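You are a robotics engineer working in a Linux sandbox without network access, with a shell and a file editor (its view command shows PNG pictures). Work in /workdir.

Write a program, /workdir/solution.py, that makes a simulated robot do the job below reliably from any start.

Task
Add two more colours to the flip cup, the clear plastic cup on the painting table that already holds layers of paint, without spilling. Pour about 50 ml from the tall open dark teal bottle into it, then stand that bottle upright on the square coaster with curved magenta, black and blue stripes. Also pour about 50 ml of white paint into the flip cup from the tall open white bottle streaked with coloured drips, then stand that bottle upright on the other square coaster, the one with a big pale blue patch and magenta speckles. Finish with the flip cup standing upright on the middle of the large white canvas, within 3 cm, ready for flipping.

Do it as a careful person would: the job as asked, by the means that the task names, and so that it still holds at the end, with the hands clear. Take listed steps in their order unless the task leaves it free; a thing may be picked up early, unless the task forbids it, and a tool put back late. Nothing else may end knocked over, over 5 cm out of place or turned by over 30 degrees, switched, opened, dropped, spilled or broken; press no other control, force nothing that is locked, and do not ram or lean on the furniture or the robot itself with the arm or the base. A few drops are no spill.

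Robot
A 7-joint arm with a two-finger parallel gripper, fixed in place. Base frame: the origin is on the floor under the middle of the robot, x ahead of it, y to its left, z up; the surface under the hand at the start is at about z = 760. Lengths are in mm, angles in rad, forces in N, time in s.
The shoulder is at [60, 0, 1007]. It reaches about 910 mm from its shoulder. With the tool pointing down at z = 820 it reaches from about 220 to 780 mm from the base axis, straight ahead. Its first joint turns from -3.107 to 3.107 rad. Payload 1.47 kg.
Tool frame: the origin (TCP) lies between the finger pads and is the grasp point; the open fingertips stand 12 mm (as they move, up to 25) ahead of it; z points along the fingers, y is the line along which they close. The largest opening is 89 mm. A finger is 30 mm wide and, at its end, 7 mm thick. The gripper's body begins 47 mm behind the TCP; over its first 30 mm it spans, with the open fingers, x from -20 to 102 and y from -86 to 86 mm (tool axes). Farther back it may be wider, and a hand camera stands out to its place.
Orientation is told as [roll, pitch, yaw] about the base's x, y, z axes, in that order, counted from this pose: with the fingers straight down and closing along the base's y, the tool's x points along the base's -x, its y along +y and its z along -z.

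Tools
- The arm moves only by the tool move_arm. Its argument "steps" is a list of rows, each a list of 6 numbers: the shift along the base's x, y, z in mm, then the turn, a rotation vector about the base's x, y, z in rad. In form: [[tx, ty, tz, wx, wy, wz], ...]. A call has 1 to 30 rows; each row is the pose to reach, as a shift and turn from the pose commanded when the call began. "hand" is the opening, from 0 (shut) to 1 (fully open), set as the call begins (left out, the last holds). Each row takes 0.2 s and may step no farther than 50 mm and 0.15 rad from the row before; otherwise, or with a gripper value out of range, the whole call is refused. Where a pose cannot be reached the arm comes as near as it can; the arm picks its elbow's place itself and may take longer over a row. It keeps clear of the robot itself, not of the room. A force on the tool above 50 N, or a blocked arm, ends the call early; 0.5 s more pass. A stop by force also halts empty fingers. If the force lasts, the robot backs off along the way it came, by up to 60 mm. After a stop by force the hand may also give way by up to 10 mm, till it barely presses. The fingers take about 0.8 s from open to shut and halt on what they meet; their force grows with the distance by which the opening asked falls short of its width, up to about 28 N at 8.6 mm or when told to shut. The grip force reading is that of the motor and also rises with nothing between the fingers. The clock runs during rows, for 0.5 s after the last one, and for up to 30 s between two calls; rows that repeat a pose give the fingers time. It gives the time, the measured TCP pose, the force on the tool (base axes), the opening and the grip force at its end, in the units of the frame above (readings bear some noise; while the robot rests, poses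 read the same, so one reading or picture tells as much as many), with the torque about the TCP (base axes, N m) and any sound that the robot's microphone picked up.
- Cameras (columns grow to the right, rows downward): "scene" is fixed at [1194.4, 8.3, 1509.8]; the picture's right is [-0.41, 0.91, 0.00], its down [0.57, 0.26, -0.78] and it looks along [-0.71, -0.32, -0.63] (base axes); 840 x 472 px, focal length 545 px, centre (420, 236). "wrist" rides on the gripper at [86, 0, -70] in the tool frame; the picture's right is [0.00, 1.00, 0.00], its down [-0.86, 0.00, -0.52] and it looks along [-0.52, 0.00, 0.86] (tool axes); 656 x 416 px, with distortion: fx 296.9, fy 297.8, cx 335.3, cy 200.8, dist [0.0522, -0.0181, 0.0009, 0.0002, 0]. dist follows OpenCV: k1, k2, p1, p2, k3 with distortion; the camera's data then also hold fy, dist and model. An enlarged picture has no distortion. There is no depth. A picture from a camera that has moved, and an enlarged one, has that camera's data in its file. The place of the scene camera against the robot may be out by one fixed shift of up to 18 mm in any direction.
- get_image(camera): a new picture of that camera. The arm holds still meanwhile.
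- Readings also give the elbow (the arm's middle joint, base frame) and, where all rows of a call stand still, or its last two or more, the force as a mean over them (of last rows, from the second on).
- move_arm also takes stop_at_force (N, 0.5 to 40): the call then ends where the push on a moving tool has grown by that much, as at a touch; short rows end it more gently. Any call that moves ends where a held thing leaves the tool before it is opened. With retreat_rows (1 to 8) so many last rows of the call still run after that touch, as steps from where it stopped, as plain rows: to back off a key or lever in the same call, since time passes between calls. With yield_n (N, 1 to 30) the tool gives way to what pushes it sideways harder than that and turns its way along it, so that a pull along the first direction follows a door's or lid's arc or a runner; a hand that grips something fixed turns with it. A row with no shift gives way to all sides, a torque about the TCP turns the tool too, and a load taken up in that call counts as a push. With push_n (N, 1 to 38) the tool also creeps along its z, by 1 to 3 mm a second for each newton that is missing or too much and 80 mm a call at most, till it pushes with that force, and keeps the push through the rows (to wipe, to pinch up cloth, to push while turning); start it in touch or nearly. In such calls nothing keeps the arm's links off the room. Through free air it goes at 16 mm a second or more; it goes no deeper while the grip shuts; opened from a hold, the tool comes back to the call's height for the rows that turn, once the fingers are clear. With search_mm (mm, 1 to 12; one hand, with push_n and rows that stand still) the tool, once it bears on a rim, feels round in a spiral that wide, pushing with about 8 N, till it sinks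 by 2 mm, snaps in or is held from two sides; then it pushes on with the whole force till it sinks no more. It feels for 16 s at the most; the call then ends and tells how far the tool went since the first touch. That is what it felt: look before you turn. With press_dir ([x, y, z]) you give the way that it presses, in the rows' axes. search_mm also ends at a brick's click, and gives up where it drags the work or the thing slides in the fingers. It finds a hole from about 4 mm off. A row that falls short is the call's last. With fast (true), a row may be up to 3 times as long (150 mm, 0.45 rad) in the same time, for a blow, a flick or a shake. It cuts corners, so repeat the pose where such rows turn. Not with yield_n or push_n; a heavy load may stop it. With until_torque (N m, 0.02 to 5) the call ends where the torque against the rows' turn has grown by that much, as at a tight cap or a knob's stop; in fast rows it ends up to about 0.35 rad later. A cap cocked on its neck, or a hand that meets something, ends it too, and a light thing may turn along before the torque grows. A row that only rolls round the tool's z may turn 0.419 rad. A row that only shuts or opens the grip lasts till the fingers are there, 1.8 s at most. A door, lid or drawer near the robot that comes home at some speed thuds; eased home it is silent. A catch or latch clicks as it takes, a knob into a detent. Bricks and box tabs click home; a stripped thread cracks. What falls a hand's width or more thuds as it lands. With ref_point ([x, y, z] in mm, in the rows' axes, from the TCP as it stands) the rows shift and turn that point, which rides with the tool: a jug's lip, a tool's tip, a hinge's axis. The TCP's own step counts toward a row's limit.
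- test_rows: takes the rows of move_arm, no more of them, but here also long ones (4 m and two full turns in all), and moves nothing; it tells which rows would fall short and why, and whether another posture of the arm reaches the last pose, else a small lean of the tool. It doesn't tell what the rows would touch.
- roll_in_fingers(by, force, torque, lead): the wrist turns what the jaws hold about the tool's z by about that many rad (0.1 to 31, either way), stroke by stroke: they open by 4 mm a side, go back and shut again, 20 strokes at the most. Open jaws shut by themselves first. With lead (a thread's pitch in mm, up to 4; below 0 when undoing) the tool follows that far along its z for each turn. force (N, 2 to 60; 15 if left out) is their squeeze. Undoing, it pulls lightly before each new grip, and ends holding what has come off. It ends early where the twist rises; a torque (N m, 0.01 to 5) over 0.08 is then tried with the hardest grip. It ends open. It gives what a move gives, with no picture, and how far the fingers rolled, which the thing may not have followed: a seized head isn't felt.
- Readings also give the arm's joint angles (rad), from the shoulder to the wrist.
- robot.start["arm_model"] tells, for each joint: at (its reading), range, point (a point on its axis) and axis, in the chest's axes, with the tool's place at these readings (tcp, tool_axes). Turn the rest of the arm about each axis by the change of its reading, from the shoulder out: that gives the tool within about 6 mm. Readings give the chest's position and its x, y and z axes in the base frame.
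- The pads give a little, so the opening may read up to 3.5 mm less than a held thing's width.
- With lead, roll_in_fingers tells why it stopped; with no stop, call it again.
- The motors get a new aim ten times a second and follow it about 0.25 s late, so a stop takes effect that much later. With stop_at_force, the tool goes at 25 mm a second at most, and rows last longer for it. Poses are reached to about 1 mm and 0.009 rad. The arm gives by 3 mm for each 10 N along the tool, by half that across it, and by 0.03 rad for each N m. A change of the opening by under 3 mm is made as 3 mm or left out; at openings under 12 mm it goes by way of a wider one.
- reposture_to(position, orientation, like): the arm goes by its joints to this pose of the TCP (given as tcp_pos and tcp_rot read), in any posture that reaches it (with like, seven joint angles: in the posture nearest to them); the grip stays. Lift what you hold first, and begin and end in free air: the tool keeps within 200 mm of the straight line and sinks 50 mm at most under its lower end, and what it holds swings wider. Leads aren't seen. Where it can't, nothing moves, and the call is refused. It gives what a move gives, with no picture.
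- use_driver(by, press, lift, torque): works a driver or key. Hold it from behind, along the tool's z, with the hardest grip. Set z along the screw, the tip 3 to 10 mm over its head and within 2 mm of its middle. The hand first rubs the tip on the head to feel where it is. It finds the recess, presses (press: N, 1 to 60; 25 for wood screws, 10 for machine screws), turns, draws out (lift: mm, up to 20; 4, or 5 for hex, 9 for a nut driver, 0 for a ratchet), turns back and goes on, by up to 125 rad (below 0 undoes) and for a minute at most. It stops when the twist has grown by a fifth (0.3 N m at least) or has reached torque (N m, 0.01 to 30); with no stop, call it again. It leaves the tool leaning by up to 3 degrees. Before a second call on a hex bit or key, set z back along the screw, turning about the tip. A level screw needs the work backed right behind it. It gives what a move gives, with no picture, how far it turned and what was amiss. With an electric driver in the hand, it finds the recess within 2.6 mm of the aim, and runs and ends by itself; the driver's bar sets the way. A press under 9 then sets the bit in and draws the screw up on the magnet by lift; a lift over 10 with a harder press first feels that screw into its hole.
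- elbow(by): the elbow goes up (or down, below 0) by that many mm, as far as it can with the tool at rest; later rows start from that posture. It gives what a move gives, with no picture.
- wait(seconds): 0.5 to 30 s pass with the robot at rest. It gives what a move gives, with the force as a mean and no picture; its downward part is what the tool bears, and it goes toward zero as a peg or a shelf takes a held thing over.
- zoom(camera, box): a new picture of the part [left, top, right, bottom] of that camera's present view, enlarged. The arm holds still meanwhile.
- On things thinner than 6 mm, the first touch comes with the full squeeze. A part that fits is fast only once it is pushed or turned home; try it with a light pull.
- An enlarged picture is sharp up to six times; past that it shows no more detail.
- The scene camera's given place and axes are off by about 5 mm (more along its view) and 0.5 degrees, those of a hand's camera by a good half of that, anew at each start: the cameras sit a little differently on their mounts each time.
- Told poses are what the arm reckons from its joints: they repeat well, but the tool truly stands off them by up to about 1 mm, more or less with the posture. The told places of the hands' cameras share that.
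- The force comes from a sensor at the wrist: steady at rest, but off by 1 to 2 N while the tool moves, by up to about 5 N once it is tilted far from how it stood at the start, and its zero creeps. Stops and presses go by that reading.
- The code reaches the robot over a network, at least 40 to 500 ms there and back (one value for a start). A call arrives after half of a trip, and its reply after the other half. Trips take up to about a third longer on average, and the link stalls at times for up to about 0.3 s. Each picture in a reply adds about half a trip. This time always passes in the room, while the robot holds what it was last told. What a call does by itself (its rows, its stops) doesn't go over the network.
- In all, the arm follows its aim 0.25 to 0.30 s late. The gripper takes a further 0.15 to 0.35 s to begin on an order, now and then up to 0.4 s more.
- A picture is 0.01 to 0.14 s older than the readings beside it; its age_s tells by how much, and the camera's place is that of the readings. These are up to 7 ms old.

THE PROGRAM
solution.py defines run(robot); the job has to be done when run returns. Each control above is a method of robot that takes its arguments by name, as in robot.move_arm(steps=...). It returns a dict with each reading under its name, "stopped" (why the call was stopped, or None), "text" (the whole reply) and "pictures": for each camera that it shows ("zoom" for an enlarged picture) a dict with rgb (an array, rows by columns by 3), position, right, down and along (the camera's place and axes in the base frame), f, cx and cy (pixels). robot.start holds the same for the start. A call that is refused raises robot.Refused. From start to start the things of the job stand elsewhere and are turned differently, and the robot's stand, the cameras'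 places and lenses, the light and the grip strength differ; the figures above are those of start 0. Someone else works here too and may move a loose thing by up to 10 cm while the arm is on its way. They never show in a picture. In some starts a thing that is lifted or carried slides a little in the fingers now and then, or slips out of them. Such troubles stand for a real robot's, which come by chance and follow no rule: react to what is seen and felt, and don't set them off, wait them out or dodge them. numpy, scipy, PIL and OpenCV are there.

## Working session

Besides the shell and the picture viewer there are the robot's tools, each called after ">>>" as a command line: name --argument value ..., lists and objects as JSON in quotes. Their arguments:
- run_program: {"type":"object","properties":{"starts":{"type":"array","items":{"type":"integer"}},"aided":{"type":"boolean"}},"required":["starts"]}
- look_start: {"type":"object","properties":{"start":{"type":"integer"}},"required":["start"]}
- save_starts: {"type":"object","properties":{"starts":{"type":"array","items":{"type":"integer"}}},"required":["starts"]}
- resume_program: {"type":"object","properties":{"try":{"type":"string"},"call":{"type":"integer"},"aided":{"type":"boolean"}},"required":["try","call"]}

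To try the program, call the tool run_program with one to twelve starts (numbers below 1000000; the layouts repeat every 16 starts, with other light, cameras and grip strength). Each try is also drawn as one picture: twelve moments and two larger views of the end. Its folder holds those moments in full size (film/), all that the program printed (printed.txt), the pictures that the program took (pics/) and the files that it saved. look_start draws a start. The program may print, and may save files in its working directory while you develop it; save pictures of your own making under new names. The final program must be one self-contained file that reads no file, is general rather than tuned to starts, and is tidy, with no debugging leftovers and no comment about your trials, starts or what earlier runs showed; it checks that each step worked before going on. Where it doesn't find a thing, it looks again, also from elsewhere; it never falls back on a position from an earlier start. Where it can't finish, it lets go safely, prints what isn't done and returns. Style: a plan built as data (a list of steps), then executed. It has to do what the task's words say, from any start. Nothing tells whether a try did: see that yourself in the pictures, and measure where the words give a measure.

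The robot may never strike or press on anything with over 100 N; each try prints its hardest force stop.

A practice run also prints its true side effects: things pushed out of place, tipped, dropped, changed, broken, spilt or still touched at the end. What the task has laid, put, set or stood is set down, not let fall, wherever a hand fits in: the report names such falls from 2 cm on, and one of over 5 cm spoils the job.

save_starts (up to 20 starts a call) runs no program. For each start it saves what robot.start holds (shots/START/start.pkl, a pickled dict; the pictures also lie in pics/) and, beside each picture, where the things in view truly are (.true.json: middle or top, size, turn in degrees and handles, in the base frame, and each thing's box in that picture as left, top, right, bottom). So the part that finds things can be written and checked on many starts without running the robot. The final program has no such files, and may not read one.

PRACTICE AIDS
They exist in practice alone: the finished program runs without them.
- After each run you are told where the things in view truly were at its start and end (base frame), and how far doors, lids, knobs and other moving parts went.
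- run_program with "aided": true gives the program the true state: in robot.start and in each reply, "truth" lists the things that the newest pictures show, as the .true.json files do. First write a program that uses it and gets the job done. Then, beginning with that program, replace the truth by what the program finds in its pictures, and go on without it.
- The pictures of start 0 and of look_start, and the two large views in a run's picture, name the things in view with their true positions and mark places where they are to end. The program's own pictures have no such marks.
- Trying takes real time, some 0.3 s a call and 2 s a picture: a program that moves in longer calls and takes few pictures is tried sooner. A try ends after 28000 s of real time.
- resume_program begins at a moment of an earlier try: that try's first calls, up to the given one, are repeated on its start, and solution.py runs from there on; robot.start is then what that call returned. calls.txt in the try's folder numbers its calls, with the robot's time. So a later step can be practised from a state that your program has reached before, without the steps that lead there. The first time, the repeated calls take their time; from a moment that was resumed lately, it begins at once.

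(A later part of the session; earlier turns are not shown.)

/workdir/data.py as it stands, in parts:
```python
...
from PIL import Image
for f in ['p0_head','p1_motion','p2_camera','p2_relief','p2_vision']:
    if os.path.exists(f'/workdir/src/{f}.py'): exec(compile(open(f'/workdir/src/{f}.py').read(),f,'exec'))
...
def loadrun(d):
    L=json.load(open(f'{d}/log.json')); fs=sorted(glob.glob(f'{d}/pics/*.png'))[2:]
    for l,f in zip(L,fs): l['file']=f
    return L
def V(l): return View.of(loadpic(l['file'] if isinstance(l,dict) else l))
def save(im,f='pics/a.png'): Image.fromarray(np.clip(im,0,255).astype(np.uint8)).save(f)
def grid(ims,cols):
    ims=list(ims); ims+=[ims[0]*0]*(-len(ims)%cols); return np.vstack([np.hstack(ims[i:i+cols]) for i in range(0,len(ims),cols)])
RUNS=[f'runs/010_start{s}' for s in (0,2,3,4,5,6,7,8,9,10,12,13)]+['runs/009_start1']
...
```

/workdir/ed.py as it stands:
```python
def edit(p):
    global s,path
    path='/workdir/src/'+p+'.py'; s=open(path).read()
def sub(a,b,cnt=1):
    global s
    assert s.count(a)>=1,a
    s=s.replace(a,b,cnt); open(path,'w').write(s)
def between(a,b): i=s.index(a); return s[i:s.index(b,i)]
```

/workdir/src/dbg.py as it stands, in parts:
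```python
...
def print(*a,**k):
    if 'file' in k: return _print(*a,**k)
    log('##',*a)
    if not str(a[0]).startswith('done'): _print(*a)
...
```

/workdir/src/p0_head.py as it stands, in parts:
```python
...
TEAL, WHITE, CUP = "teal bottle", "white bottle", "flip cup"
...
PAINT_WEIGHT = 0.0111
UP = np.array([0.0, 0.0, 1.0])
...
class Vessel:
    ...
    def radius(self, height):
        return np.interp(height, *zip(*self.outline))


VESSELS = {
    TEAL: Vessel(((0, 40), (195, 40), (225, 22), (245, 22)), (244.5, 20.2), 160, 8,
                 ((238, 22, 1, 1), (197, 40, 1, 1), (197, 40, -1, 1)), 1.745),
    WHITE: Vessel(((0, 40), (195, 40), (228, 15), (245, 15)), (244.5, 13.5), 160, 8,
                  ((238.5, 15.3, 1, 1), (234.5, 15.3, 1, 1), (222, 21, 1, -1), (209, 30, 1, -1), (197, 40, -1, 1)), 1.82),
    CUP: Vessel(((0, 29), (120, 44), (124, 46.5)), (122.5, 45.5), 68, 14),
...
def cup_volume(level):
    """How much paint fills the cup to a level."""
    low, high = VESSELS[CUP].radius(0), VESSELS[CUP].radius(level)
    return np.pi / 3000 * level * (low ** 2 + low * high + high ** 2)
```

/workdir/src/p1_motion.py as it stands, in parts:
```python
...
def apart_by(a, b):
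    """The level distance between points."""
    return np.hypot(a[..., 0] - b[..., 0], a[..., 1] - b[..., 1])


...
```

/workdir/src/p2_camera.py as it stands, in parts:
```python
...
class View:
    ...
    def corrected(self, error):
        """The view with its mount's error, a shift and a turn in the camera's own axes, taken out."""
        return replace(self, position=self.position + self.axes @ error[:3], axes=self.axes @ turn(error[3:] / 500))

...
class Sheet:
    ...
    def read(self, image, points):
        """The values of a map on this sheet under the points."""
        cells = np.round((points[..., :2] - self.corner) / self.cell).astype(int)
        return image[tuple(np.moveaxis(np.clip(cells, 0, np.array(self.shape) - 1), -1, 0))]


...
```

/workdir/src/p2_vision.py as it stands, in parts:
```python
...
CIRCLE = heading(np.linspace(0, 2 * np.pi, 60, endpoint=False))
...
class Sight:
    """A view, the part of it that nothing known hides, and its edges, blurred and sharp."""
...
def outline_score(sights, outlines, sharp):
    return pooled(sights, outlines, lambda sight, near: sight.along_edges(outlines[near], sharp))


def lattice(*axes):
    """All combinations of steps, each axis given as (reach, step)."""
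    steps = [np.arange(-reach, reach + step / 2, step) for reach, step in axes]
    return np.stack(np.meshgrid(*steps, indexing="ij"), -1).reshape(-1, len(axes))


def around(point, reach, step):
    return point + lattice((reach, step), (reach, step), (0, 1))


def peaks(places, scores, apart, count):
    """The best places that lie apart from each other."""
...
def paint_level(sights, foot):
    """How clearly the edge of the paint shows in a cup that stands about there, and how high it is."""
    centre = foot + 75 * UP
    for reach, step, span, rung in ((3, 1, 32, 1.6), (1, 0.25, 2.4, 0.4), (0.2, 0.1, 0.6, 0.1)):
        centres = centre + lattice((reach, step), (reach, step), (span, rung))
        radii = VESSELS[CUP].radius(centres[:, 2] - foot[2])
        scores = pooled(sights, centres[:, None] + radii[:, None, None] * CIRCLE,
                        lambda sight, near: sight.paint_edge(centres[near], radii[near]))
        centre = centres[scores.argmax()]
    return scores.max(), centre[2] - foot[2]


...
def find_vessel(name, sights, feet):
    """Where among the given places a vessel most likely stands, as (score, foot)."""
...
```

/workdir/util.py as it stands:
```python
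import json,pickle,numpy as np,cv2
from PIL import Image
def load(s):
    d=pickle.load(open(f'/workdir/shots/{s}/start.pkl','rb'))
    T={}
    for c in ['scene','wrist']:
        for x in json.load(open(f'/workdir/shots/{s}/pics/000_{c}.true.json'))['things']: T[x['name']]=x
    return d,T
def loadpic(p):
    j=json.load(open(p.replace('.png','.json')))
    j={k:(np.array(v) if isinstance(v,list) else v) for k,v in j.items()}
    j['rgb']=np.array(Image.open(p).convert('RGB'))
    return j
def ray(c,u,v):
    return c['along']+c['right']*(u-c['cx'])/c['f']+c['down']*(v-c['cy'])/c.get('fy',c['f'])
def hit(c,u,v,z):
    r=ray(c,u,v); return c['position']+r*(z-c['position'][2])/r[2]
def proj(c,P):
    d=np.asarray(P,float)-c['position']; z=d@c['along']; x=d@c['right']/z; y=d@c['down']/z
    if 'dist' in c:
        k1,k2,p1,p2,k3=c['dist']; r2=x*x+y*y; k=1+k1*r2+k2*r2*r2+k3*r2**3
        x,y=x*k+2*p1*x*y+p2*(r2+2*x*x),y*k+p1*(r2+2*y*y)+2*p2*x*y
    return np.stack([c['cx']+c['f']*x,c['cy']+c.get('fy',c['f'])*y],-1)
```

```bash
cd /workdir; cut -c1-190 runs/012_start32/log.txt; echo; cut -c1-190 runs/012_start35/log.txt | head -60
```

```text
  18.6 p004 travel off [-2.15 -0.66  0.37  1.91  0.65  1.67 -1.11] [-2.03 -0.64  0.32  1.92  0.59  1.62 -1.06]
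  72.3 p024 survey 12 missing [] errors [ 2.41 -3.43  5.35  3.3  -0.42 -1.45] [  8.6   -6.13 -18.33  -2.07  -2.    -6.4 ] 26s
  72.3 p024 teal b err [ 1.2 -0.5] white  err [ 0.3 -1.2] flip c err [0.5 0.6] speckl err [-0.5 -0.2] stripe err [-2.2 -0.7] canvas err [1.2 0.5]
  72.3 p024 ## done: survey
  72.3 p024 make room [] False
  72.3 p024 ## done: make room
  72.3 p025 find teal  scene 0.62 shift [-1.  -0.8] err [ 0.2 -1.2]
  72.3 p026 find white scene 0.54 shift [-1.  -1.8] err [-0.7 -3. ]
  72.3 p027 find flip  scene 0.77 shift [ 0. -1.] err [ 0.5 -0.4]
  72.3 p027 plan ['pick', 'pour', 'stand'] teal  cost 9.3 e1500 7s [ -2.04   1.53 275.    45.  ]
 124.3 p028 find teal  wrist 0.72 shift [-1.   0.5] err [0.2 0. ]
 127.4 p029 find teal  wrist 0.70 shift [-1.8 -0.8] err [-1.5 -0.7]
 130.7 p030 find teal  wrist 0.64 shift [-0.2  0. ] err [-1.8 -0.7]
 133.2 p031 find teal  wrist 0.66 shift [1.  0.8] err [-0.8  0. ]
 140.8 p031 closed 79.2 27.7 [0.0, -0.2, 0.2]
 144.8 p032 picked weight 5.10
 144.8 p032 ## done: pick teal bottle
 144.8 p033 hold [-0.  0.] w 79.2
 144.8 p034 find white scene 0.54 shift [-1.  -1.8] err [-0.7 -3. ]
 144.8 p035 find flip  scene 0.50 shift [ 0.  -0.8] err [ 0.5 -0.2]
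 144.8 p035 plan ['pour', 'stand'] teal  cost 7.9 e1500 7s [ -2.13   1.53 275.    45.  ]
 168.1 p036 hold [-0.  0.] w 79.2
 168.1 p036 find flip  wrist 0.39 shift [-10.   -8.2] err [-9.5 -7.7]
 168.1 p037 LEVEL teal  414.7 score 0.22 cup [ 503.47 -286.68  760.  ]
 174.1 p039 hold [-0.  0.] w 79.2
 174.1 p040 find flip  scene 0.18 shift [0.8 0.2] err [-8.8 -7.4]
 256.5 p040 DOSE teal  wanted 48.0 felt 48.0 tilt 1.561 weight 5.10
 263.6 p041 hold [-0.  0.] w 79.2
 263.6 p041 find flip  wrist 0.31 shift [26.  -2.5] err [ 16.5 -10.2]
 263.6 p042 LEVEL teal  155.3 score 0.21 cup [ 529.47 -289.18  760.  ]
 269.4 p043 ## done: pour 50 ml from teal bottle -> flip cup
 269.4 p044 hold [-0.  0.] w 79.2
 269.4 p045 find white scene 0.43 shift [-1.  -1.8] err [-0.7 -3. ]
 269.4 p046 find flip  scene 0.34 shift [-95.5 -84.2] err [-79.  -94.4]
 269.4 p047 follow stripe [500. -84. 767.] err [-2.2 -0.7] 3s
 269.4 p047 plan ['stand'] teal  cost 2.0 e1500 1s 
 282.8 p048 hold [-0.   -0.01] w 79.2
 282.8 p049 follow stripe [500. -84. 767.] err [-2.2 -0.7] 3s
 289.4 p050 hold [-0.   -0.01] w 79.2
 289.4 p051 follow stripe [500. -84. 767.] err [-2.2 -0.7] 3s
 299.6 p051 stopped stopped in row 13: the force on the tool changed by as much as was ask [504.1, -77.8, 927.0] [-0.2, 0.0, -2.8] 79.2
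 301.9 p051 stopped stopped in row 2: the force on the tool changed by as much as was aske [504.0, -77.5, 927.0] [-0.2, -0.2, -3.4] 79.2
 304.3 p051 stopped stopped in row 2: the force on the tool changed by as much as was aske [504.0, -77.8, 927.0] [-0.1, 0.0, -3.2] 79.2
 306.7 p051 stopped stopped in row 3: the force on the tool changed by as much as was aske [503.9, -77.5, 927.0] [-0.2, -0.2, -3.5] 79.2
 307.9 p051 ## failed: stand teal bottle -> striped coaster: nothing was felt under the teal bottle
 307.9 p051 plan ['stand'] teal  cost 3.0 e1500 1s 
 318.6 p051 stopped stopped in row 12: the force on the tool changed by as much as was ask [271.1, -141.4, 920.2] [-0.2, 0.0, -3.8] 79.2
 321.1 p051 stopped stopped in row 3: the force on the tool changed by as much as was aske [270.9, -141.7, 920.2] [-0.1, 0.2, -3.8] 79.2
 323.5 p051 stopped stopped in row 2: the force on the tool changed by as much as was aske [270.8, -141.6, 920.4] [-0.4, -0.1, -3.9] 79.2
 325.9 p051 stopped stopped in row 3: the force on the tool changed by as much as was aske [271.2, -141.6, 920.3] [-0.1, 0.2, -4.2] 79.2
 327.1 p051 ## could not let go and get clear: nothing was felt under the teal bottle
 327.1 p051 ## not done: survey; make room; pick teal bottle; stand teal bottle -> striped coaster; pick white bottle; pour 50 ml from white bottle -> flip cup; stand white bottle -> speckle

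  67.5 p024 survey 12 missing [] errors [ 1.98 -0.56  4.9   1.83  0.09 -0.65] [  2.83  -2.47 -10.98   0.87  -3.32  -0.85] 25s
  67.5 p024 teal b err [-0.8 -0.4] white  err [ 0.1 -0.4] flip c err [-1.6 -1.7] speckl err [-1.6 -1.2] stripe err [-1.4 -1.7] canvas err [-4.6  0.2]
  67.5 p024 ## done: survey
  67.5 p024 make room [] False
  67.5 p024 ## done: make room
  67.5 p025 find teal  scene 0.44 shift [1.2 0.2] err [ 0.4 -0.1]
  67.5 p026 find white scene 0.43 shift [ 0.2 -1.2] err [ 0.4 -1.7]
  67.5 p027 find flip  scene 0.69 shift [0.8 0.5] err [-0.8 -1.2]
  67.5 p027 plan ['pick', 'pour', 'stand'] teal  cost 9.5 e1500 8s [ -3.83  -1.52 275.   110.  ]
 119.7 p028 find teal  wrist 0.76 shift [ 1.2 -0.5] err [ 0.4 -0.9]
 123.1 p029 find teal  wrist 0.75 shift [-0.8 -0.2] err [-0.3 -1.1]
 126.3 p030 find teal  wrist 0.62 shift [-0.8 -0.5] err [-1.1 -1.6]
 129.0 p031 find teal  wrist 0.65 shift [0.5 0.2] err [-0.6 -1.4]
 136.9 p031 closed 77.1 27.9 [1.3, 0.3, 3.6]
 141.2 p032 picked weight 4.68
 141.2 p032 ## done: pick teal bottle
 141.2 p033 hold [-0.  0.] w 77.1
 141.2 p034 find white scene 0.45 shift [ 0.2 -1. ] err [ 0.4 -1.4]
 141.2 p035 find flip  scene 0.71 shift [1.  0.5] err [-0.6 -1.2]
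 141.2 p035 plan ['pour', 'stand'] teal  cost 8.7 e1500 8s [ -3.75  -1.53 275.   110.  ]
 166.3 p036 hold [-4.8   0.02] w 76.9
 166.3 p036 find flip  wrist 0.51 shift [0.  1.2] err [-1.6 -0.4]
 166.3 p037 LEVEL teal  208.9 score 0.75 cup [234.41 540.59 760.  ]
 173.5 p039 hold [-4.2   0.02] w 76.9
 173.5 p040 find flip  scene 0.52 shift [ 4.  -0.8] err [ 2.4 -1.2]
 257.0 p040 DOSE teal  wanted 48.0 felt 48.0 tilt 1.568 weight 4.68
 264.4 p041 hold [-4.2   0.02] w 76.9
 264.4 p041 find flip  wrist 0.54 shift [-0.2  0. ] err [-1.8 -0.4]
 264.4 p042 LEVEL teal  277.5 score 0.72 cup [234.16 540.59 760.  ]
 270.5 p043 ## done: pour 50 ml from teal bottle -> flip cup
 270.5 p044 hold [-4.2   0.02] w 76.9
 270.5 p045 find white scene 0.45 shift [ 0.2 -1. ] err [ 0.4 -1.4]
 270.5 p046 find flip  scene 0.66 shift [ 1.5 -0.8] err [-0.3 -1.2]
 270.5 p047 follow stripe [ 38. 587. 767.] err [-1.4 -1.7] 2s
 270.5 p047 plan ['stand'] teal  cost 1.5 e1500 2s 
 283.1 p048 hold [-4.8   0.02] w 76.9
 283.1 p049 follow stripe [ 38. 587. 767.] err [-1.4 -1.7] 2s
 288.3 p050 hold [-4.8   0.02] w 76.9
 288.3 p051 follow stripe [ 38. 587. 767.] err [-1.4 -1.7] 2s
 297.8 p051 stopped stopped in row 13: the force on the tool changed by as much as was ask [45.4, 586.0, 931.6] [0.3, -0.7, 0.7] 76.9
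 300.5 p051 stopped stopped in row 3: the force on the tool changed by as much as was aske [45.3, 586.2, 931.6] [0.5, -0.9, 0.5] 76.9
 303.1 p051 stopped stopped in row 3: the force on the tool changed by as much as was aske [45.1, 586.5, 931.6] [0.1, -0.8, 0.0] 76.9
 305.6 p051 stopped stopped in row 2: the force on the tool changed by as much as was aske [45.1, 586.7, 931.9] [0.3, -1.1, -0.4] 76.9
 306.9 p051 ## failed: stand teal bottle -> striped coaster: nothing was felt under the teal bottle
 306.9 p051 plan ['stand'] teal  cost 2.4 e1500 2s 
 317.4 p051 stopped stopped in row 11: the force on the tool changed by as much as was ask [10.6, 395.9, 928.9] [0.8, -0.7, -0.2] 76.9
 319.8 p051 stopped stopped in row 2: the force on the tool changed by as much as was aske [10.5, 395.9, 928.9] [0.9, -0.4, -0.2] 76.9
 322.3 p051 stopped stopped in row 2: the force on the tool changed by as much as was aske [10.3, 395.9, 929.0] [0.9, -0.3, 0.0] 76.9
 324.9 p051 stopped stopped in row 3: the force on the tool changed by as much as was aske [10.1, 396.0, 928.9] [0.5, 0.0, 0.0] 76.9
 326.2 p051 ## could not let go and get clear: nothing was felt under the teal bottle
 326.2 p051 ## not done: survey; make room; pick teal bottle; stand teal bottle -> striped coaster; pick white bottle; pour 50 ml from white bottle -> flip cup; stand white bottle -> speckle
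```

```bash
cd /workdir; cat >> data.py <<'EOF'
def pic(d,n):
    f=glob.glob(f'{d}/pics/{n:03d}_*.png'); return f[0]
def state(d): return pickle.load(open(f'{d}/state.pkl','rb'))
def holds(d):
    W=json.load(open(f'{d}/weights.json')); out=[]
    for t,s,w,tilt in W:
        if tilt>1:
            if not out or abs(out[-1][0]-tilt)>1e-3: out.append([tilt,[],[]])
            out[-1][1].append(t); out[-1][2].append(w)
    return out
def showholds(d):
    for tilt,t,w in holds(d): print('%.3f t%.1f %6.1f |'%(tilt,t[0],-w[0]/PAINT_WEIGHT),*['%.0f'%((w[0]-x)/PAINT_WEIGHT) for x in w[1:]],'  dt %.2f'%(np.diff(t).mean() if len(t)>1 else 0))
EOF
ls runs/012_start32/pics | sed -n '1,4p;36,46p'; python - <<'EOF'
exec(open('data.py').read())
for d in ('runs/012_start32','runs/012_start35'): showholds(d); print()
ims=[cv2.resize(V(pic(d,n)).image,(492,312),interpolation=cv2.INTER_AREA) for d in ('runs/012_start32','runs/012_start35') for n in (36,37,38,39,40,41,42,43)]
save(grid(ims,4))
EOF
```

```text
000_scene.json
000_scene.png
000_wrist.json
000_wrist.png
048_wrist.png
051_wrist.json
051_wrist.png
054_wrist.json
054_wrist.png
056_wrist.json
056_wrist.png
058_wrist.json
058_wrist.png
062_wrist.json
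062_wrist.png
1.431 t183.8 -426.1 | -2 -2   dt 1.25
1.441 t188.4 -412.6 | 1 0   dt 1.20
1.451 t193.0 -415.3 | -2 -3   dt 1.15
1.461 t197.4 -417.1 | 0 0   dt 1.20
1.471 t202.0 -443.2 | 0 1   dt 1.25
1.481 t206.6 -437.8 | -1 -2   dt 1.20
1.491 t211.3 -430.6 | 2 3   dt 1.15
1.501 t215.7 -428.8 | 0 0   dt 1.25
1.511 t220.3 -431.5 | 2 4   dt 1.20
1.521 t224.8 -420.7 | 1 3   dt 1.20
1.531 t229.3 -409.9 | 5 7 10 14 14 15   dt 1.20
1.541 t238.6 -409.0 | 3 6 7 9   dt 1.20
1.551 t245.5 -392.8 | 3 5   dt 1.15
1.561 t249.9 -358.6 | 4 8   dt 1.20
1.441 t256.5 -348.6 |   dt 0.00

1.448 t181.3   -5.4 | 0 0   dt 1.30
1.458 t186.2  -50.5 | -1 -2   dt 1.25
1.468 t191.0  -44.1 | 3 -1   dt 1.30
1.478 t195.9  -50.5 | 2 2   dt 1.25
1.488 t200.7  -64.0 | -1 -1   dt 1.30
1.498 t205.6  -57.7 | -2 1   dt 1.25
1.508 t210.4  -69.4 | 3 3   dt 1.30
1.518 t215.3  -61.3 | 1 2   dt 1.30
1.528 t220.2  -59.5 | 0 2   dt 1.25
1.538 t225.0  -60.4 | 0 3   dt 1.30
1.548 t229.9   -8.1 | 2 5 8 10 11   dt 1.28
1.558 t238.6    0.9 | 4 8 10 10   dt 1.30
1.568 t246.0   11.7 | 5 9 12 15 19   dt 1.28
1.448 t257.0   32.4 |   dt 0.00
Traceback (most recent call last):
  File "<stdin>", line 3, in <module>
  File "<string>", line 39, in pic
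IndexError: list index out of range
```

View /workdir/pics/a.png

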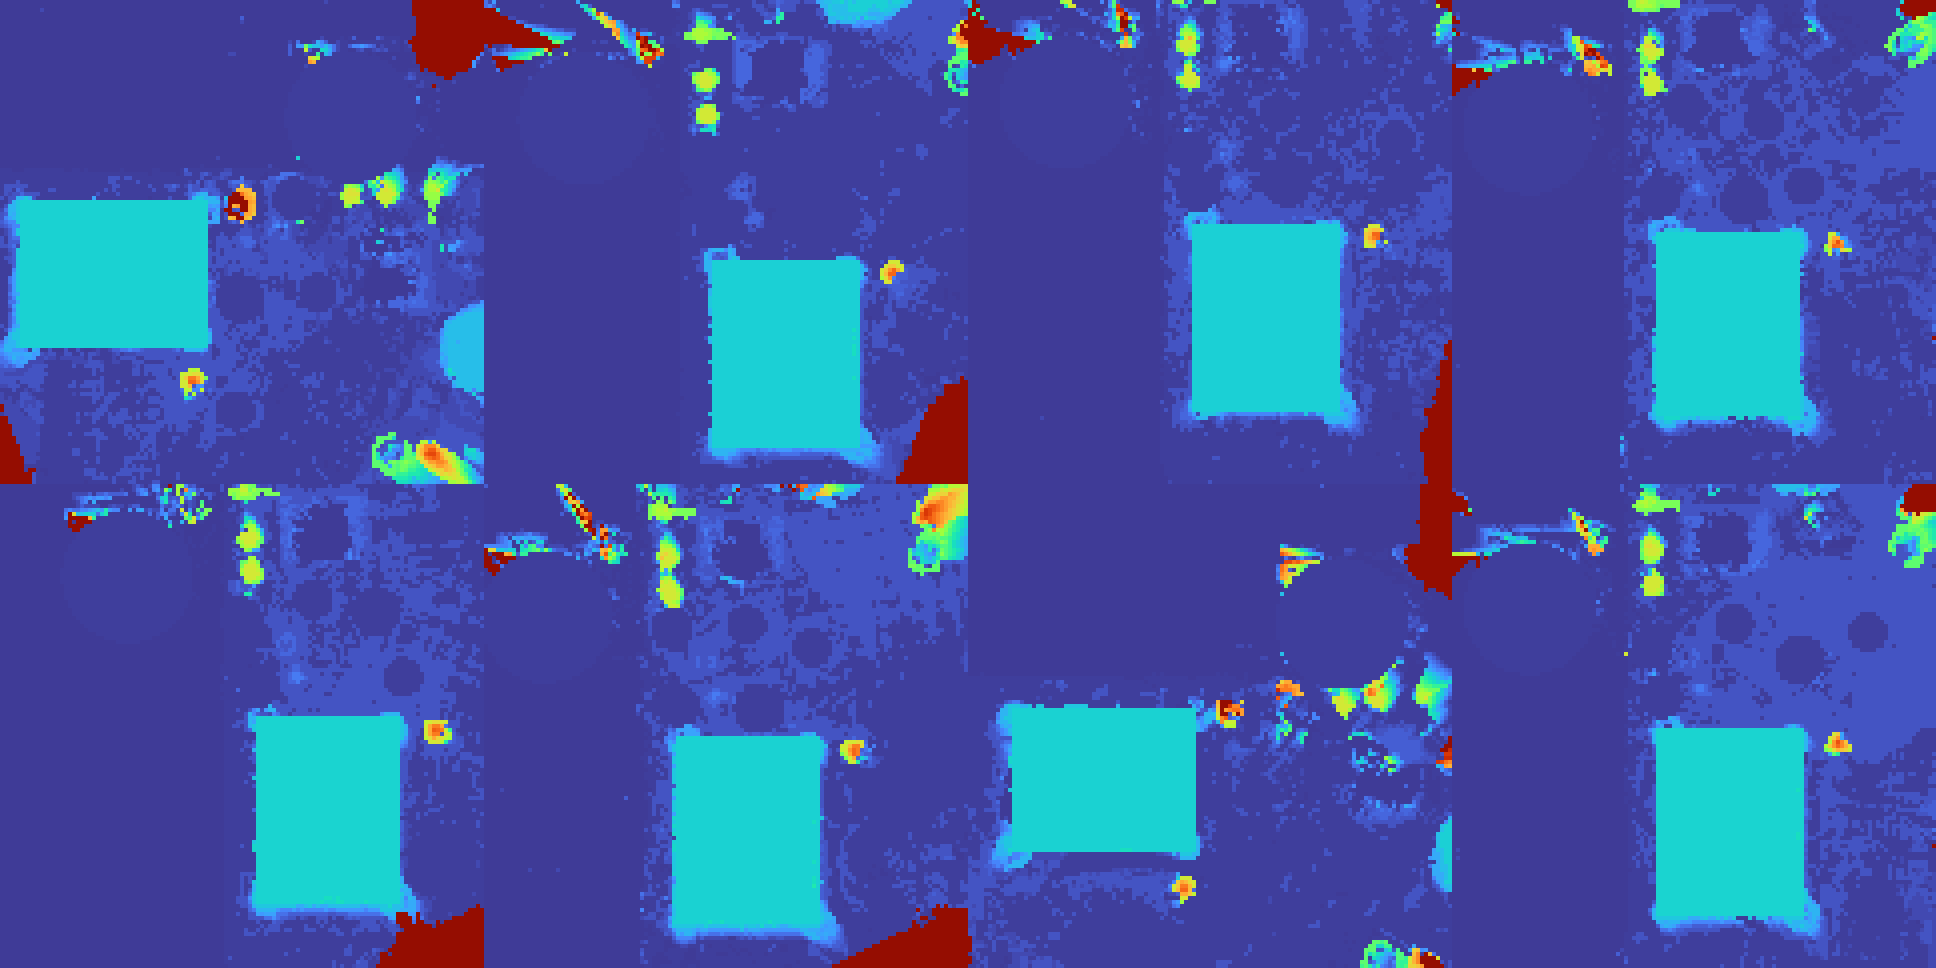

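```bash
cd /workdir; sed -i "s|    f=glob.glob(f'{d}/pics/{n:03d}_\*.png'); return f\[0\]|    return sorted(glob.glob(f'{d}/pics/*.png'))[n+1]|" data.py; rm pics/a.png; python - <<'EOF'
exec(open('data.py').read())
ims=[cv2.resize(V(pic(d,n)).image,(492,312),interpolation=cv2.INTER_AREA) for d in ('runs/012_start32','runs/012_start35') for n in (36,37,38,39,40,41,42,43)]
save(grid(ims,4))
EOF
```

```text
(no output)
```

View /workdir/pics/a.png

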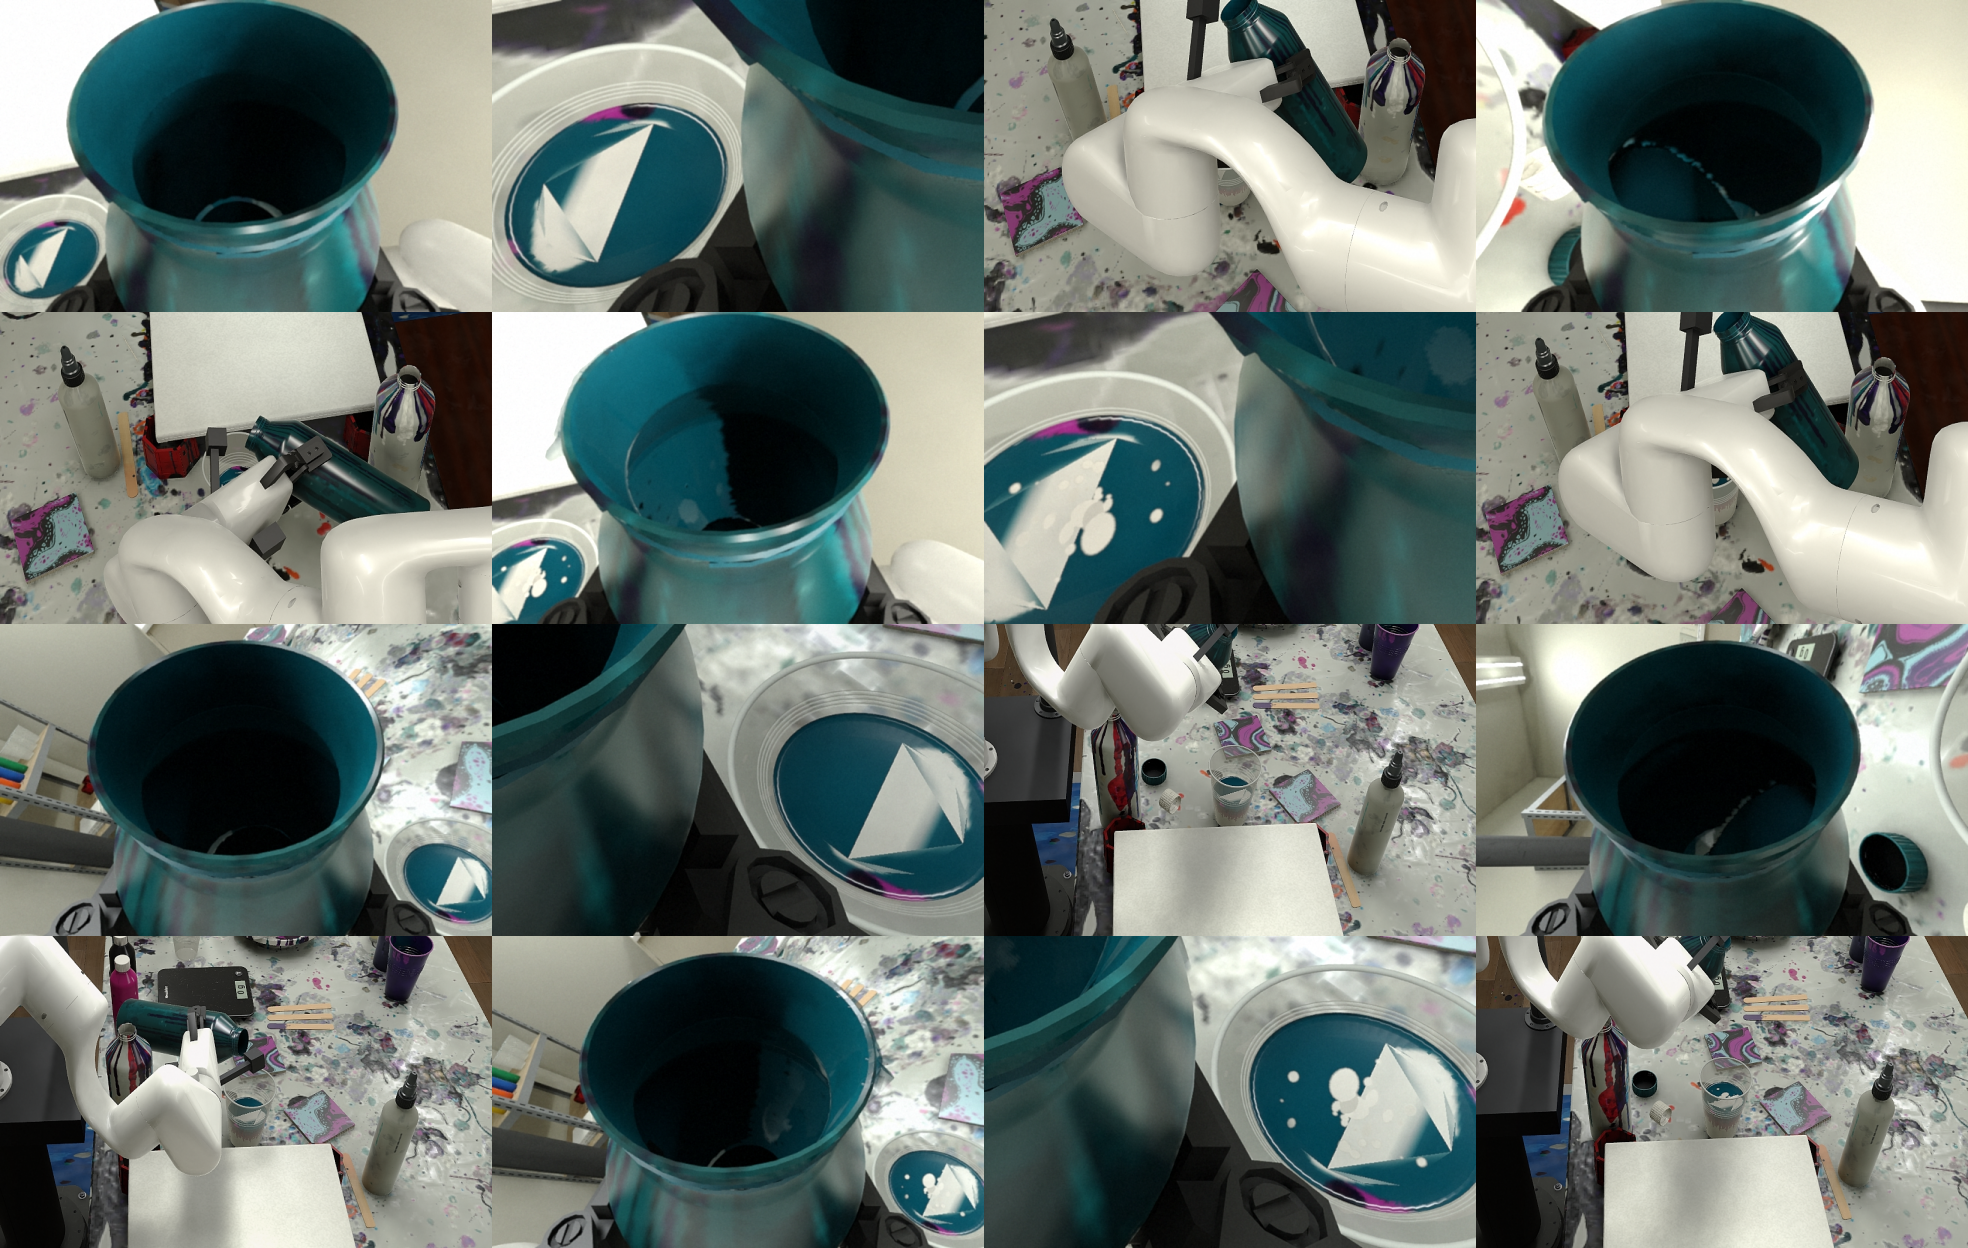

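```bash
cd /workdir; python - <<'EOF'
exec(open('/workdir/ed.py').read())
edit('p2_vision')
sub('''    """How clearly the edge of the paint shows in a cup that stands about there, and how high it is."""''','''    """How clearly the edge of the paint shows in a cup that stands about there, how high it is, and the cup's foot."""''')
sub('''    return scores.max(), centre[2] - foot[2]
''','''    return scores.max(), centre[2] - foot[2], np.append(centre[:2], foot[2])


def find_paint(sight, foot):
    """The paint level of a cup within reach of a place, found without its rim, which glare may hide."""
    centres = foot + 73 * UP + lattice((110, 2.5), (110, 2.5), (15, 6))
    scores = outline_score([sight], centres[:, None] + VESSELS[CUP].radius(centres[:, 2, None, None] - foot[2]) * CIRCLE, False)
    feet = [foot] + [np.append(centre[:2], foot[2]) for centre in peaks(centres, scores, 4, 8)]
    return max((paint_level([sight], foot) for foot in feet), key=lambda found: found[0])
''')
EOF
cat > t18.py <<'EOF'
exec(open('data.py').read())
for d,cup in (('runs/012_start32',(513,-279,760.)),('runs/012_start35',(236,541,760.))):
    E,op,corner,H,pl,st=state(d); cup=np.array(cup)
    for n in (36,41):
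        v=V(pic(d,n)).corrected(E['wrist']); z=V(pic(d,n+1)).corrected(E['wrist'])
        for off in ((0,0,0),(60,-45,0)):
            t0=time.time(); s,l,f=find_paint(Sight(v,op),cup+off); print(n,'%.2f %.1f'%(s,cup_volume(l)),f-cup,'%.1fs'%(time.time()-t0),end=' | ')
        s,l,f=paint_level([Sight(z)],f); print('zoom %.2f %.1f'%(s,cup_volume(l)),f-cup)
    for n in (27,35,38,40,43,46):
        S=[Sight(V(pic(d,n)).corrected(E['scene']))]; s,f=find_vessel(CUP,S,around(cup,3,1.5)); ps,l,_=paint_level(S,f); print('  scene',n,'%.2f disc %.2f %.1f'%(s,ps,cup_volume(l)),end=' false:')
        feet=around(cup,125,2.5); feet=feet[apart_by(feet,cup)>15]; s,f=find_vessel(CUP,S,feet); print(' %.2f disc %.2f'%(s,paint_level(S,f)[0] if s else 0))
    S=[Sight(V(pic(d,n)).corrected(E['wrist']),op) for n in range(1,25,2)]; print('survey disc',paint_level(S,cup)[:2])
r={}
for d in RUNS:
    L=loadrun(d); e,s,op=pickle.load(open(f'{d}/cal.pkl','rb'))
    for l in L:
        if l['tag'] in('above','before','near','after') and 'wrist' in l['file'] and l['name']==CUP:
            r.setdefault(l['tag'],[]).append(paint_level([Sight(V(l).corrected(e),op)],np.array(l['truth'][CUP]['centre'],float)-62*UP)[0])
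for k,v in r.items(): print(k,np.sort(v))
EOF
python t18.py
```

```text
36 0.69 177.7 [ 0.1 -0.2  0. ] 10.4s | 36 0.69 177.7 [ 0.1 -0.2  0. ] 1.7s | zoom 0.72 212.3 [ 0.1  -0.95  0.  ]
41 0.57 215.7 [-0.1  -3.75  0.  ] 5.6s | 41 0.57 215.7 [-0.1  -3.75  0.  ] 3.1s | zoom 0.56 298.4 [ 0.05 -0.75  0.  ]
  scene 27 0.77 disc 0.29 197.2 false: 0.25 disc 0.11
  scene 35 0.50 disc 0.20 193.9 false: 0.23 disc 0.16
  scene 38 0.03 disc 0.03 125.0 false: 0.19 disc 0.09
  scene 40 0.24 disc 0.15 191.4 false: 0.23 disc 0.12
  scene 43 0.03 disc 0.08 125.0 false: 0.10 disc 0.03
  scene 46 0.14 disc 0.11 270.5 false: 0.24 disc 0.13
survey disc (np.float64(0.26727673693977555), np.float64(59.5))
36 0.68 186.5 [-1.6   0.85  0.  ] 3.9s | 36 0.68 186.5 [-1.6   0.85  0.  ] 1.4s | zoom 0.75 208.9 [-0.6  -1.55  0.  ]
41 0.70 253.6 [-2.4 -0.1  0. ] 3.7s | 41 0.70 253.6 [-2.4 -0.1  0. ] 3.0s | zoom 0.71 276.6 [-0.65 -1.1   0.  ]
  scene 27 0.69 disc 0.29 222.2 false: 0.25 disc 0.13
  scene 35 0.71 disc 0.27 219.2 false: 0.26 disc 0.13
  scene 38 0.69 disc 0.27 209.4 false: 0.25 disc 0.13
  scene 40 0.52 disc 0.29 223.9 false: 0.29 disc 0.21
  scene 43 0.67 disc 0.34 279.4 false: 0.26 disc 0.14
  scene 46 0.67 disc 0.33 272.8 false: 0.26 disc 0.14
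survey disc (np.float64(0.32674745127961446), np.float64(58.80000000000007))
above [0.29 0.46 0.5  0.53 0.54 0.56 0.59 0.59 0.59 0.62 0.64 0.64 0.65]
before [0.21 0.25 0.25 0.26 0.26 0.26 0.27 0.27 0.27 0.27 0.3  0.3  0.35]
near [0.3  0.3  0.3  0.31 0.31 0.32 0.32 0.32 0.32 0.33 0.35 0.37 0.42]
after [0.42]
```

```bash
cd /workdir && ls && wc -l src/* && cat build.sh && cat src/p0_head.py && cat src/p3_drive.py
```

```text
build.sh
chk.py
data.py
diag.py
ed.py
ikfit.py
kin.py
lev.py
mont.py
o1.txt
o2.txt
ov.py
pics
runs
shots
solution.py
src
start0
study.py
t1.py
t10.py
t11.py
t12.py
t13.py
t14.py
t15.py
t16.py
t17.py
t18.py
t2.py
t3.py
t4.py
t5.py
t6.py
t7.py
t8.py
t9.py
tr.py
util.py
vis.py
    23 src/aid.py
    69 src/dbg.py
    27 src/exp1.py
    38 src/exp2.py
    83 src/exp3.py
    43 src/exp4.py
    24 src/exp5.py
   104 src/p0_head.py
   466 src/p1_motion.py
   138 src/p2_camera.py
    55 src/p2_relief.py
   390 src/p2_vision.py
   121 src/p3_drive.py
   403 src/p4_job.py
  1984 total
#!/bin/bash
# build.sh [dbg]
cd /workdir; python - "$@" <<'PY'
import sys
parts=['p0_head','p1_motion','p2_camera','p2_relief','p2_vision','p3_drive','p4_job']+sys.argv[1:]
s='\n\n\n'.join(open(f'src/{p}.py').read().strip('\n') for p in parts)+'\n'
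open('solution.py','w').write(s); compile(s,'solution.py','exec'); print(len(s.splitlines()),'lines')
PY
"""Pour two paints into the flip cup, stand the bottles on their coasters, stand the cup on the canvas.

Lengths are in mm, angles in rad, forces in N, volumes in ml, all in the robot's base frame.
"""
import contextlib
import itertools
from dataclasses import dataclass, field, replace

import cv2
import numpy as np
from scipy import ndimage, optimize
from scipy.spatial.transform import Rotation, Slerp

TEAL, WHITE, CUP = "teal bottle", "white bottle", "flip cup"
STRIPED, SPECKLED, CANVAS, CLEARING = "striped coaster", "speckled coaster", "canvas", "clear spot"


@dataclass(frozen=True)
class Step:
    action: str
    thing: str = ""
    goal: str = ""
    amount: float = 0.0

    def remedy(self):
        """The steps that lead up to this one again once it has failed and the hand is empty."""
        steps = [Step("survey"), Step("make room"), Step("pick", self.thing), Step("stand", self.thing, self.goal)]
        return steps[:{"survey": 0, "make room": 1, "pick": 2, "pour": 3, "stand": 3, "inspect": 4}[self.action]]

    def __str__(self):
        words = (self.action, self.amount and f"{self.amount:.0f} ml from", self.thing, self.goal and f"-> {self.goal}")
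        return " ".join(word for word in words if word)


PLAN = [
    Step("survey"),
    Step("make room"),
    Step("pick", TEAL),
    Step("pour", TEAL, CUP, 50),
    Step("stand", TEAL, STRIPED),
    Step("pick", WHITE),
    Step("pour", WHITE, CUP, 50),
    Step("stand", WHITE, SPECKLED),
    Step("pick", CUP),
    Step("stand", CUP, CANVAS),
    Step("inspect", TEAL, STRIPED),
    Step("inspect", WHITE, SPECKLED),
    Step("inspect", CUP, CANVAS),
]

TABLE = 760.0
SAFE_HEIGHT, HUB_HEIGHT = TABLE + 310, TABLE + 450
COASTER_SIDE, COASTER_TOP = 100.0, TABLE + 7
LOOK_TILT, LOOK_LIFT, LAST_TILT = 0.6, 150.0, 1.82
PAINT_WEIGHT = 0.0111
UP = np.array([0.0, 0.0, 1.0])
TOOL_DOWN = np.diag([-1.0, 1.0, -1.0])
CAMERA_ON_TOOL = np.array([86.0, 0.0, -70.0])


class Trouble(Exception):
    """A step did not work."""


@dataclass(frozen=True)
class Vessel:
    """A round thing: its outline and its rim as (height, radius), and where it is gripped.

    Its marks are half circles (height, radius, 1 on the near side or -1 on the far one,
    1 where edges run along it or -1 where streaks cross it).
    A bottle's paint reaches its lip at the brim tilt less a share for its weight.
    """
    outline: tuple
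    rim: tuple
    grip_height: float
    grip_short: float
    marks: tuple = ()
    brim_tilt: float = 0.0

    @property
    def height(self):
        return self.outline[-1][0]

    @property
    def mouth(self):
        return self.outline[-1][1]

    def radius(self, height):
        return np.interp(height, *zip(*self.outline))


VESSELS = {
    TEAL: Vessel(((0, 40), (195, 40), (225, 22), (245, 22)), (244.5, 20.2), 160, 8,
                 ((238, 22, 1, 1), (197, 40, 1, 1), (197, 40, -1, 1)), 1.745),
    WHITE: Vessel(((0, 40), (195, 40), (228, 15), (245, 15)), (244.5, 13.5), 160, 8,
                  ((238.5, 15.3, 1, 1), (234.5, 15.3, 1, 1), (222, 21, 1, -1), (209, 30, 1, -1), (197, 40, -1, 1)), 1.82),
    CUP: Vessel(((0, 29), (120, 44), (124, 46.5)), (122.5, 45.5), 68, 14),
}


def cup_volume(level):
    """How much paint fills the cup to a level."""
    low, high = VESSELS[CUP].radius(0), VESSELS[CUP].radius(level)
    return np.pi / 3000 * level * (low ** 2 + low * high + high ** 2)

# ---------------------------------------------------------------- moving the robot

class Driver:
    """Sends motions to the robot and keeps its newest readings."""

    OPEN = 89.0

    def __init__(self, robot):
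        self.robot, self.reading = robot, robot.start
        self.aim = self.tool()

    def tool(self):
        return np.array(self.reading["tcp_pos"]), Rotation.from_euler("xyz", self.reading["tcp_rot"]).as_matrix() @ TOOL_DOWN

    @property
    def q(self):
        return np.array(self.reading["joint angles"])

    @property
    def width(self):
        return self.reading["gripper_width"]

    @property
    def clock(self):
        return self.reading["clock"]

    def send(self, positions, axes, **options):
        """One call through the given tool poses; tells why it stopped, if it did."""
        rows = np.column_stack([positions - self.aim[0], turn_vector(axes @ self.aim[1].T)])
        self.reading = self.robot.move_arm(steps=rows.tolist(), **options)
        astray = np.linalg.norm(self.tool()[0] - positions[-1]) > 6
        stopped = self.reading["stopped"] or ("fell short" if astray else None)
        self.aim = self.tool() if stopped else (positions[-1], axes[-1])
        return stopped

    def glide(self, positions, axes, step=28.0, swing=0.08, **options):
        """Moves smoothly from the present aim through a chain of tool poses."""
        positions = np.vstack([self.aim[0], positions])
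        turns = Rotation.from_matrix(np.concatenate([self.aim[1][None], axes]))
        spans = np.maximum(np.linalg.norm(np.diff(positions, axis=0), axis=1) / step,
                           (turns[1:] * turns[:-1].inv()).magnitude() / swing)
        marks = np.append(0, np.cumsum(spans + 1e-6))
        calls = int(marks[-1] / 26) + 1
        for part in range(calls):
            rows = int(marks[-1] / calls) + 4
            pace = np.minimum(1, np.minimum(np.arange(1, rows + 1), np.arange(rows, 0, -1)) / 3)
            at = np.minimum(marks[-1], (part + np.cumsum(pace) / pace.sum()) * marks[-1] / calls)
            path = np.column_stack([np.interp(at, marks, column) for column in positions.T])
            stopped = self.send(path, Slerp(marks, turns)(at).as_matrix(), **options)
            if stopped:
                return stopped
        return None

    def go(self, positions, axes, **pace):
        stopped = self.glide(positions, axes, **pace)
        if stopped:
            raise Trouble(f"the arm did not get there: {stopped}")

    def shift(self, by):
        self.go((self.aim[0] + by)[None], self.aim[1][None])

    def hand(self, width, rows=7):
        self.send(np.tile(self.aim[0], (rows, 1)), np.tile(self.aim[1], (rows, 1, 1)), hand=width / self.OPEN)

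    def reposture(self, position, axes, like):
        angles = Rotation.from_matrix(axes @ TOOL_DOWN).as_euler("xyz")
        try:
            self.reading = self.robot.reposture_to(position=position.tolist(), orientation=angles.tolist(),
                                                   like=like.tolist())
        except self.robot.Refused as refusal:
            raise Trouble(f"the arm found no way: {refusal}") from refusal
        self.aim = self.tool() if self.reading["stopped"] else (position, axes)
        if self.reading["stopped"]:
            raise Trouble(f"the arm did not get there: {self.reading['stopped']}")

    def weigh(self, seconds):
        """The mean downward force on the tool."""
        self.reading = self.robot.wait(seconds=seconds)
        return -self.reading["mean force"][2]



class Eyes:
    """Takes pictures and takes the errors of the cameras' mounts out of them."""

    ENLARGE = 2.4

    def __init__(self, robot, tool):
        self.robot, self.errors, self.past_fingers = robot, {}, None
        self.whole_scene = View.of(robot.start["pictures"]["scene"])
        self.mount = View.of(robot.start["pictures"]["wrist"]).within(*tool)

    def raw(self):
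        return View.of(self.robot.get_image(camera="wrist")["pictures"]["wrist"])

    def calibrate(self, views):
        """Learns the mounts' errors and where the fingers show from raw views of the table; gives the views put right."""
        brightest = blur(np.percentile([view.image.mean(2) for view in views], 90, axis=0).astype(np.float32), 1.5)
        self.past_fingers = (~grow(brightest < 0.5 * np.median(brightest), 4)).astype(np.float32)
        masks = [self.past_fingers] * len(views[::2]) + [Sight(self.whole_scene).open_to]
        sheet = Sheet.around(self.whole_scene.hit(UP, TABLE), 750, 2.5)
        self.errors["wrist"], self.errors["scene"] = mount_errors(views[::2] + [self.whole_scene], masks, sheet)
        return [view.corrected(self.errors["wrist"]) for view in views]

    def wrist(self):
        return self.raw().corrected(self.errors["wrist"])

    def in_hand(self, view):
        """A wrist view told in the tool's frame."""
        return replace(self.mount.corrected(self.errors["wrist"]), image=view.image)

    def close_up(self, camera, whole, point):
        size = np.array(whole.image.shape[1::-1])
        half = size / (2 * self.ENLARGE)
        middle = np.clip(whole.project(point), half, size - half)
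        reply = self.robot.zoom(camera=camera, box=np.round([middle - half, middle + half]).ravel().tolist())
        return View.of(reply["pictures"]["zoom"]).corrected(self.errors[camera])

    def scene(self, point):
        return self.close_up("scene", self.whole_scene, point)
```

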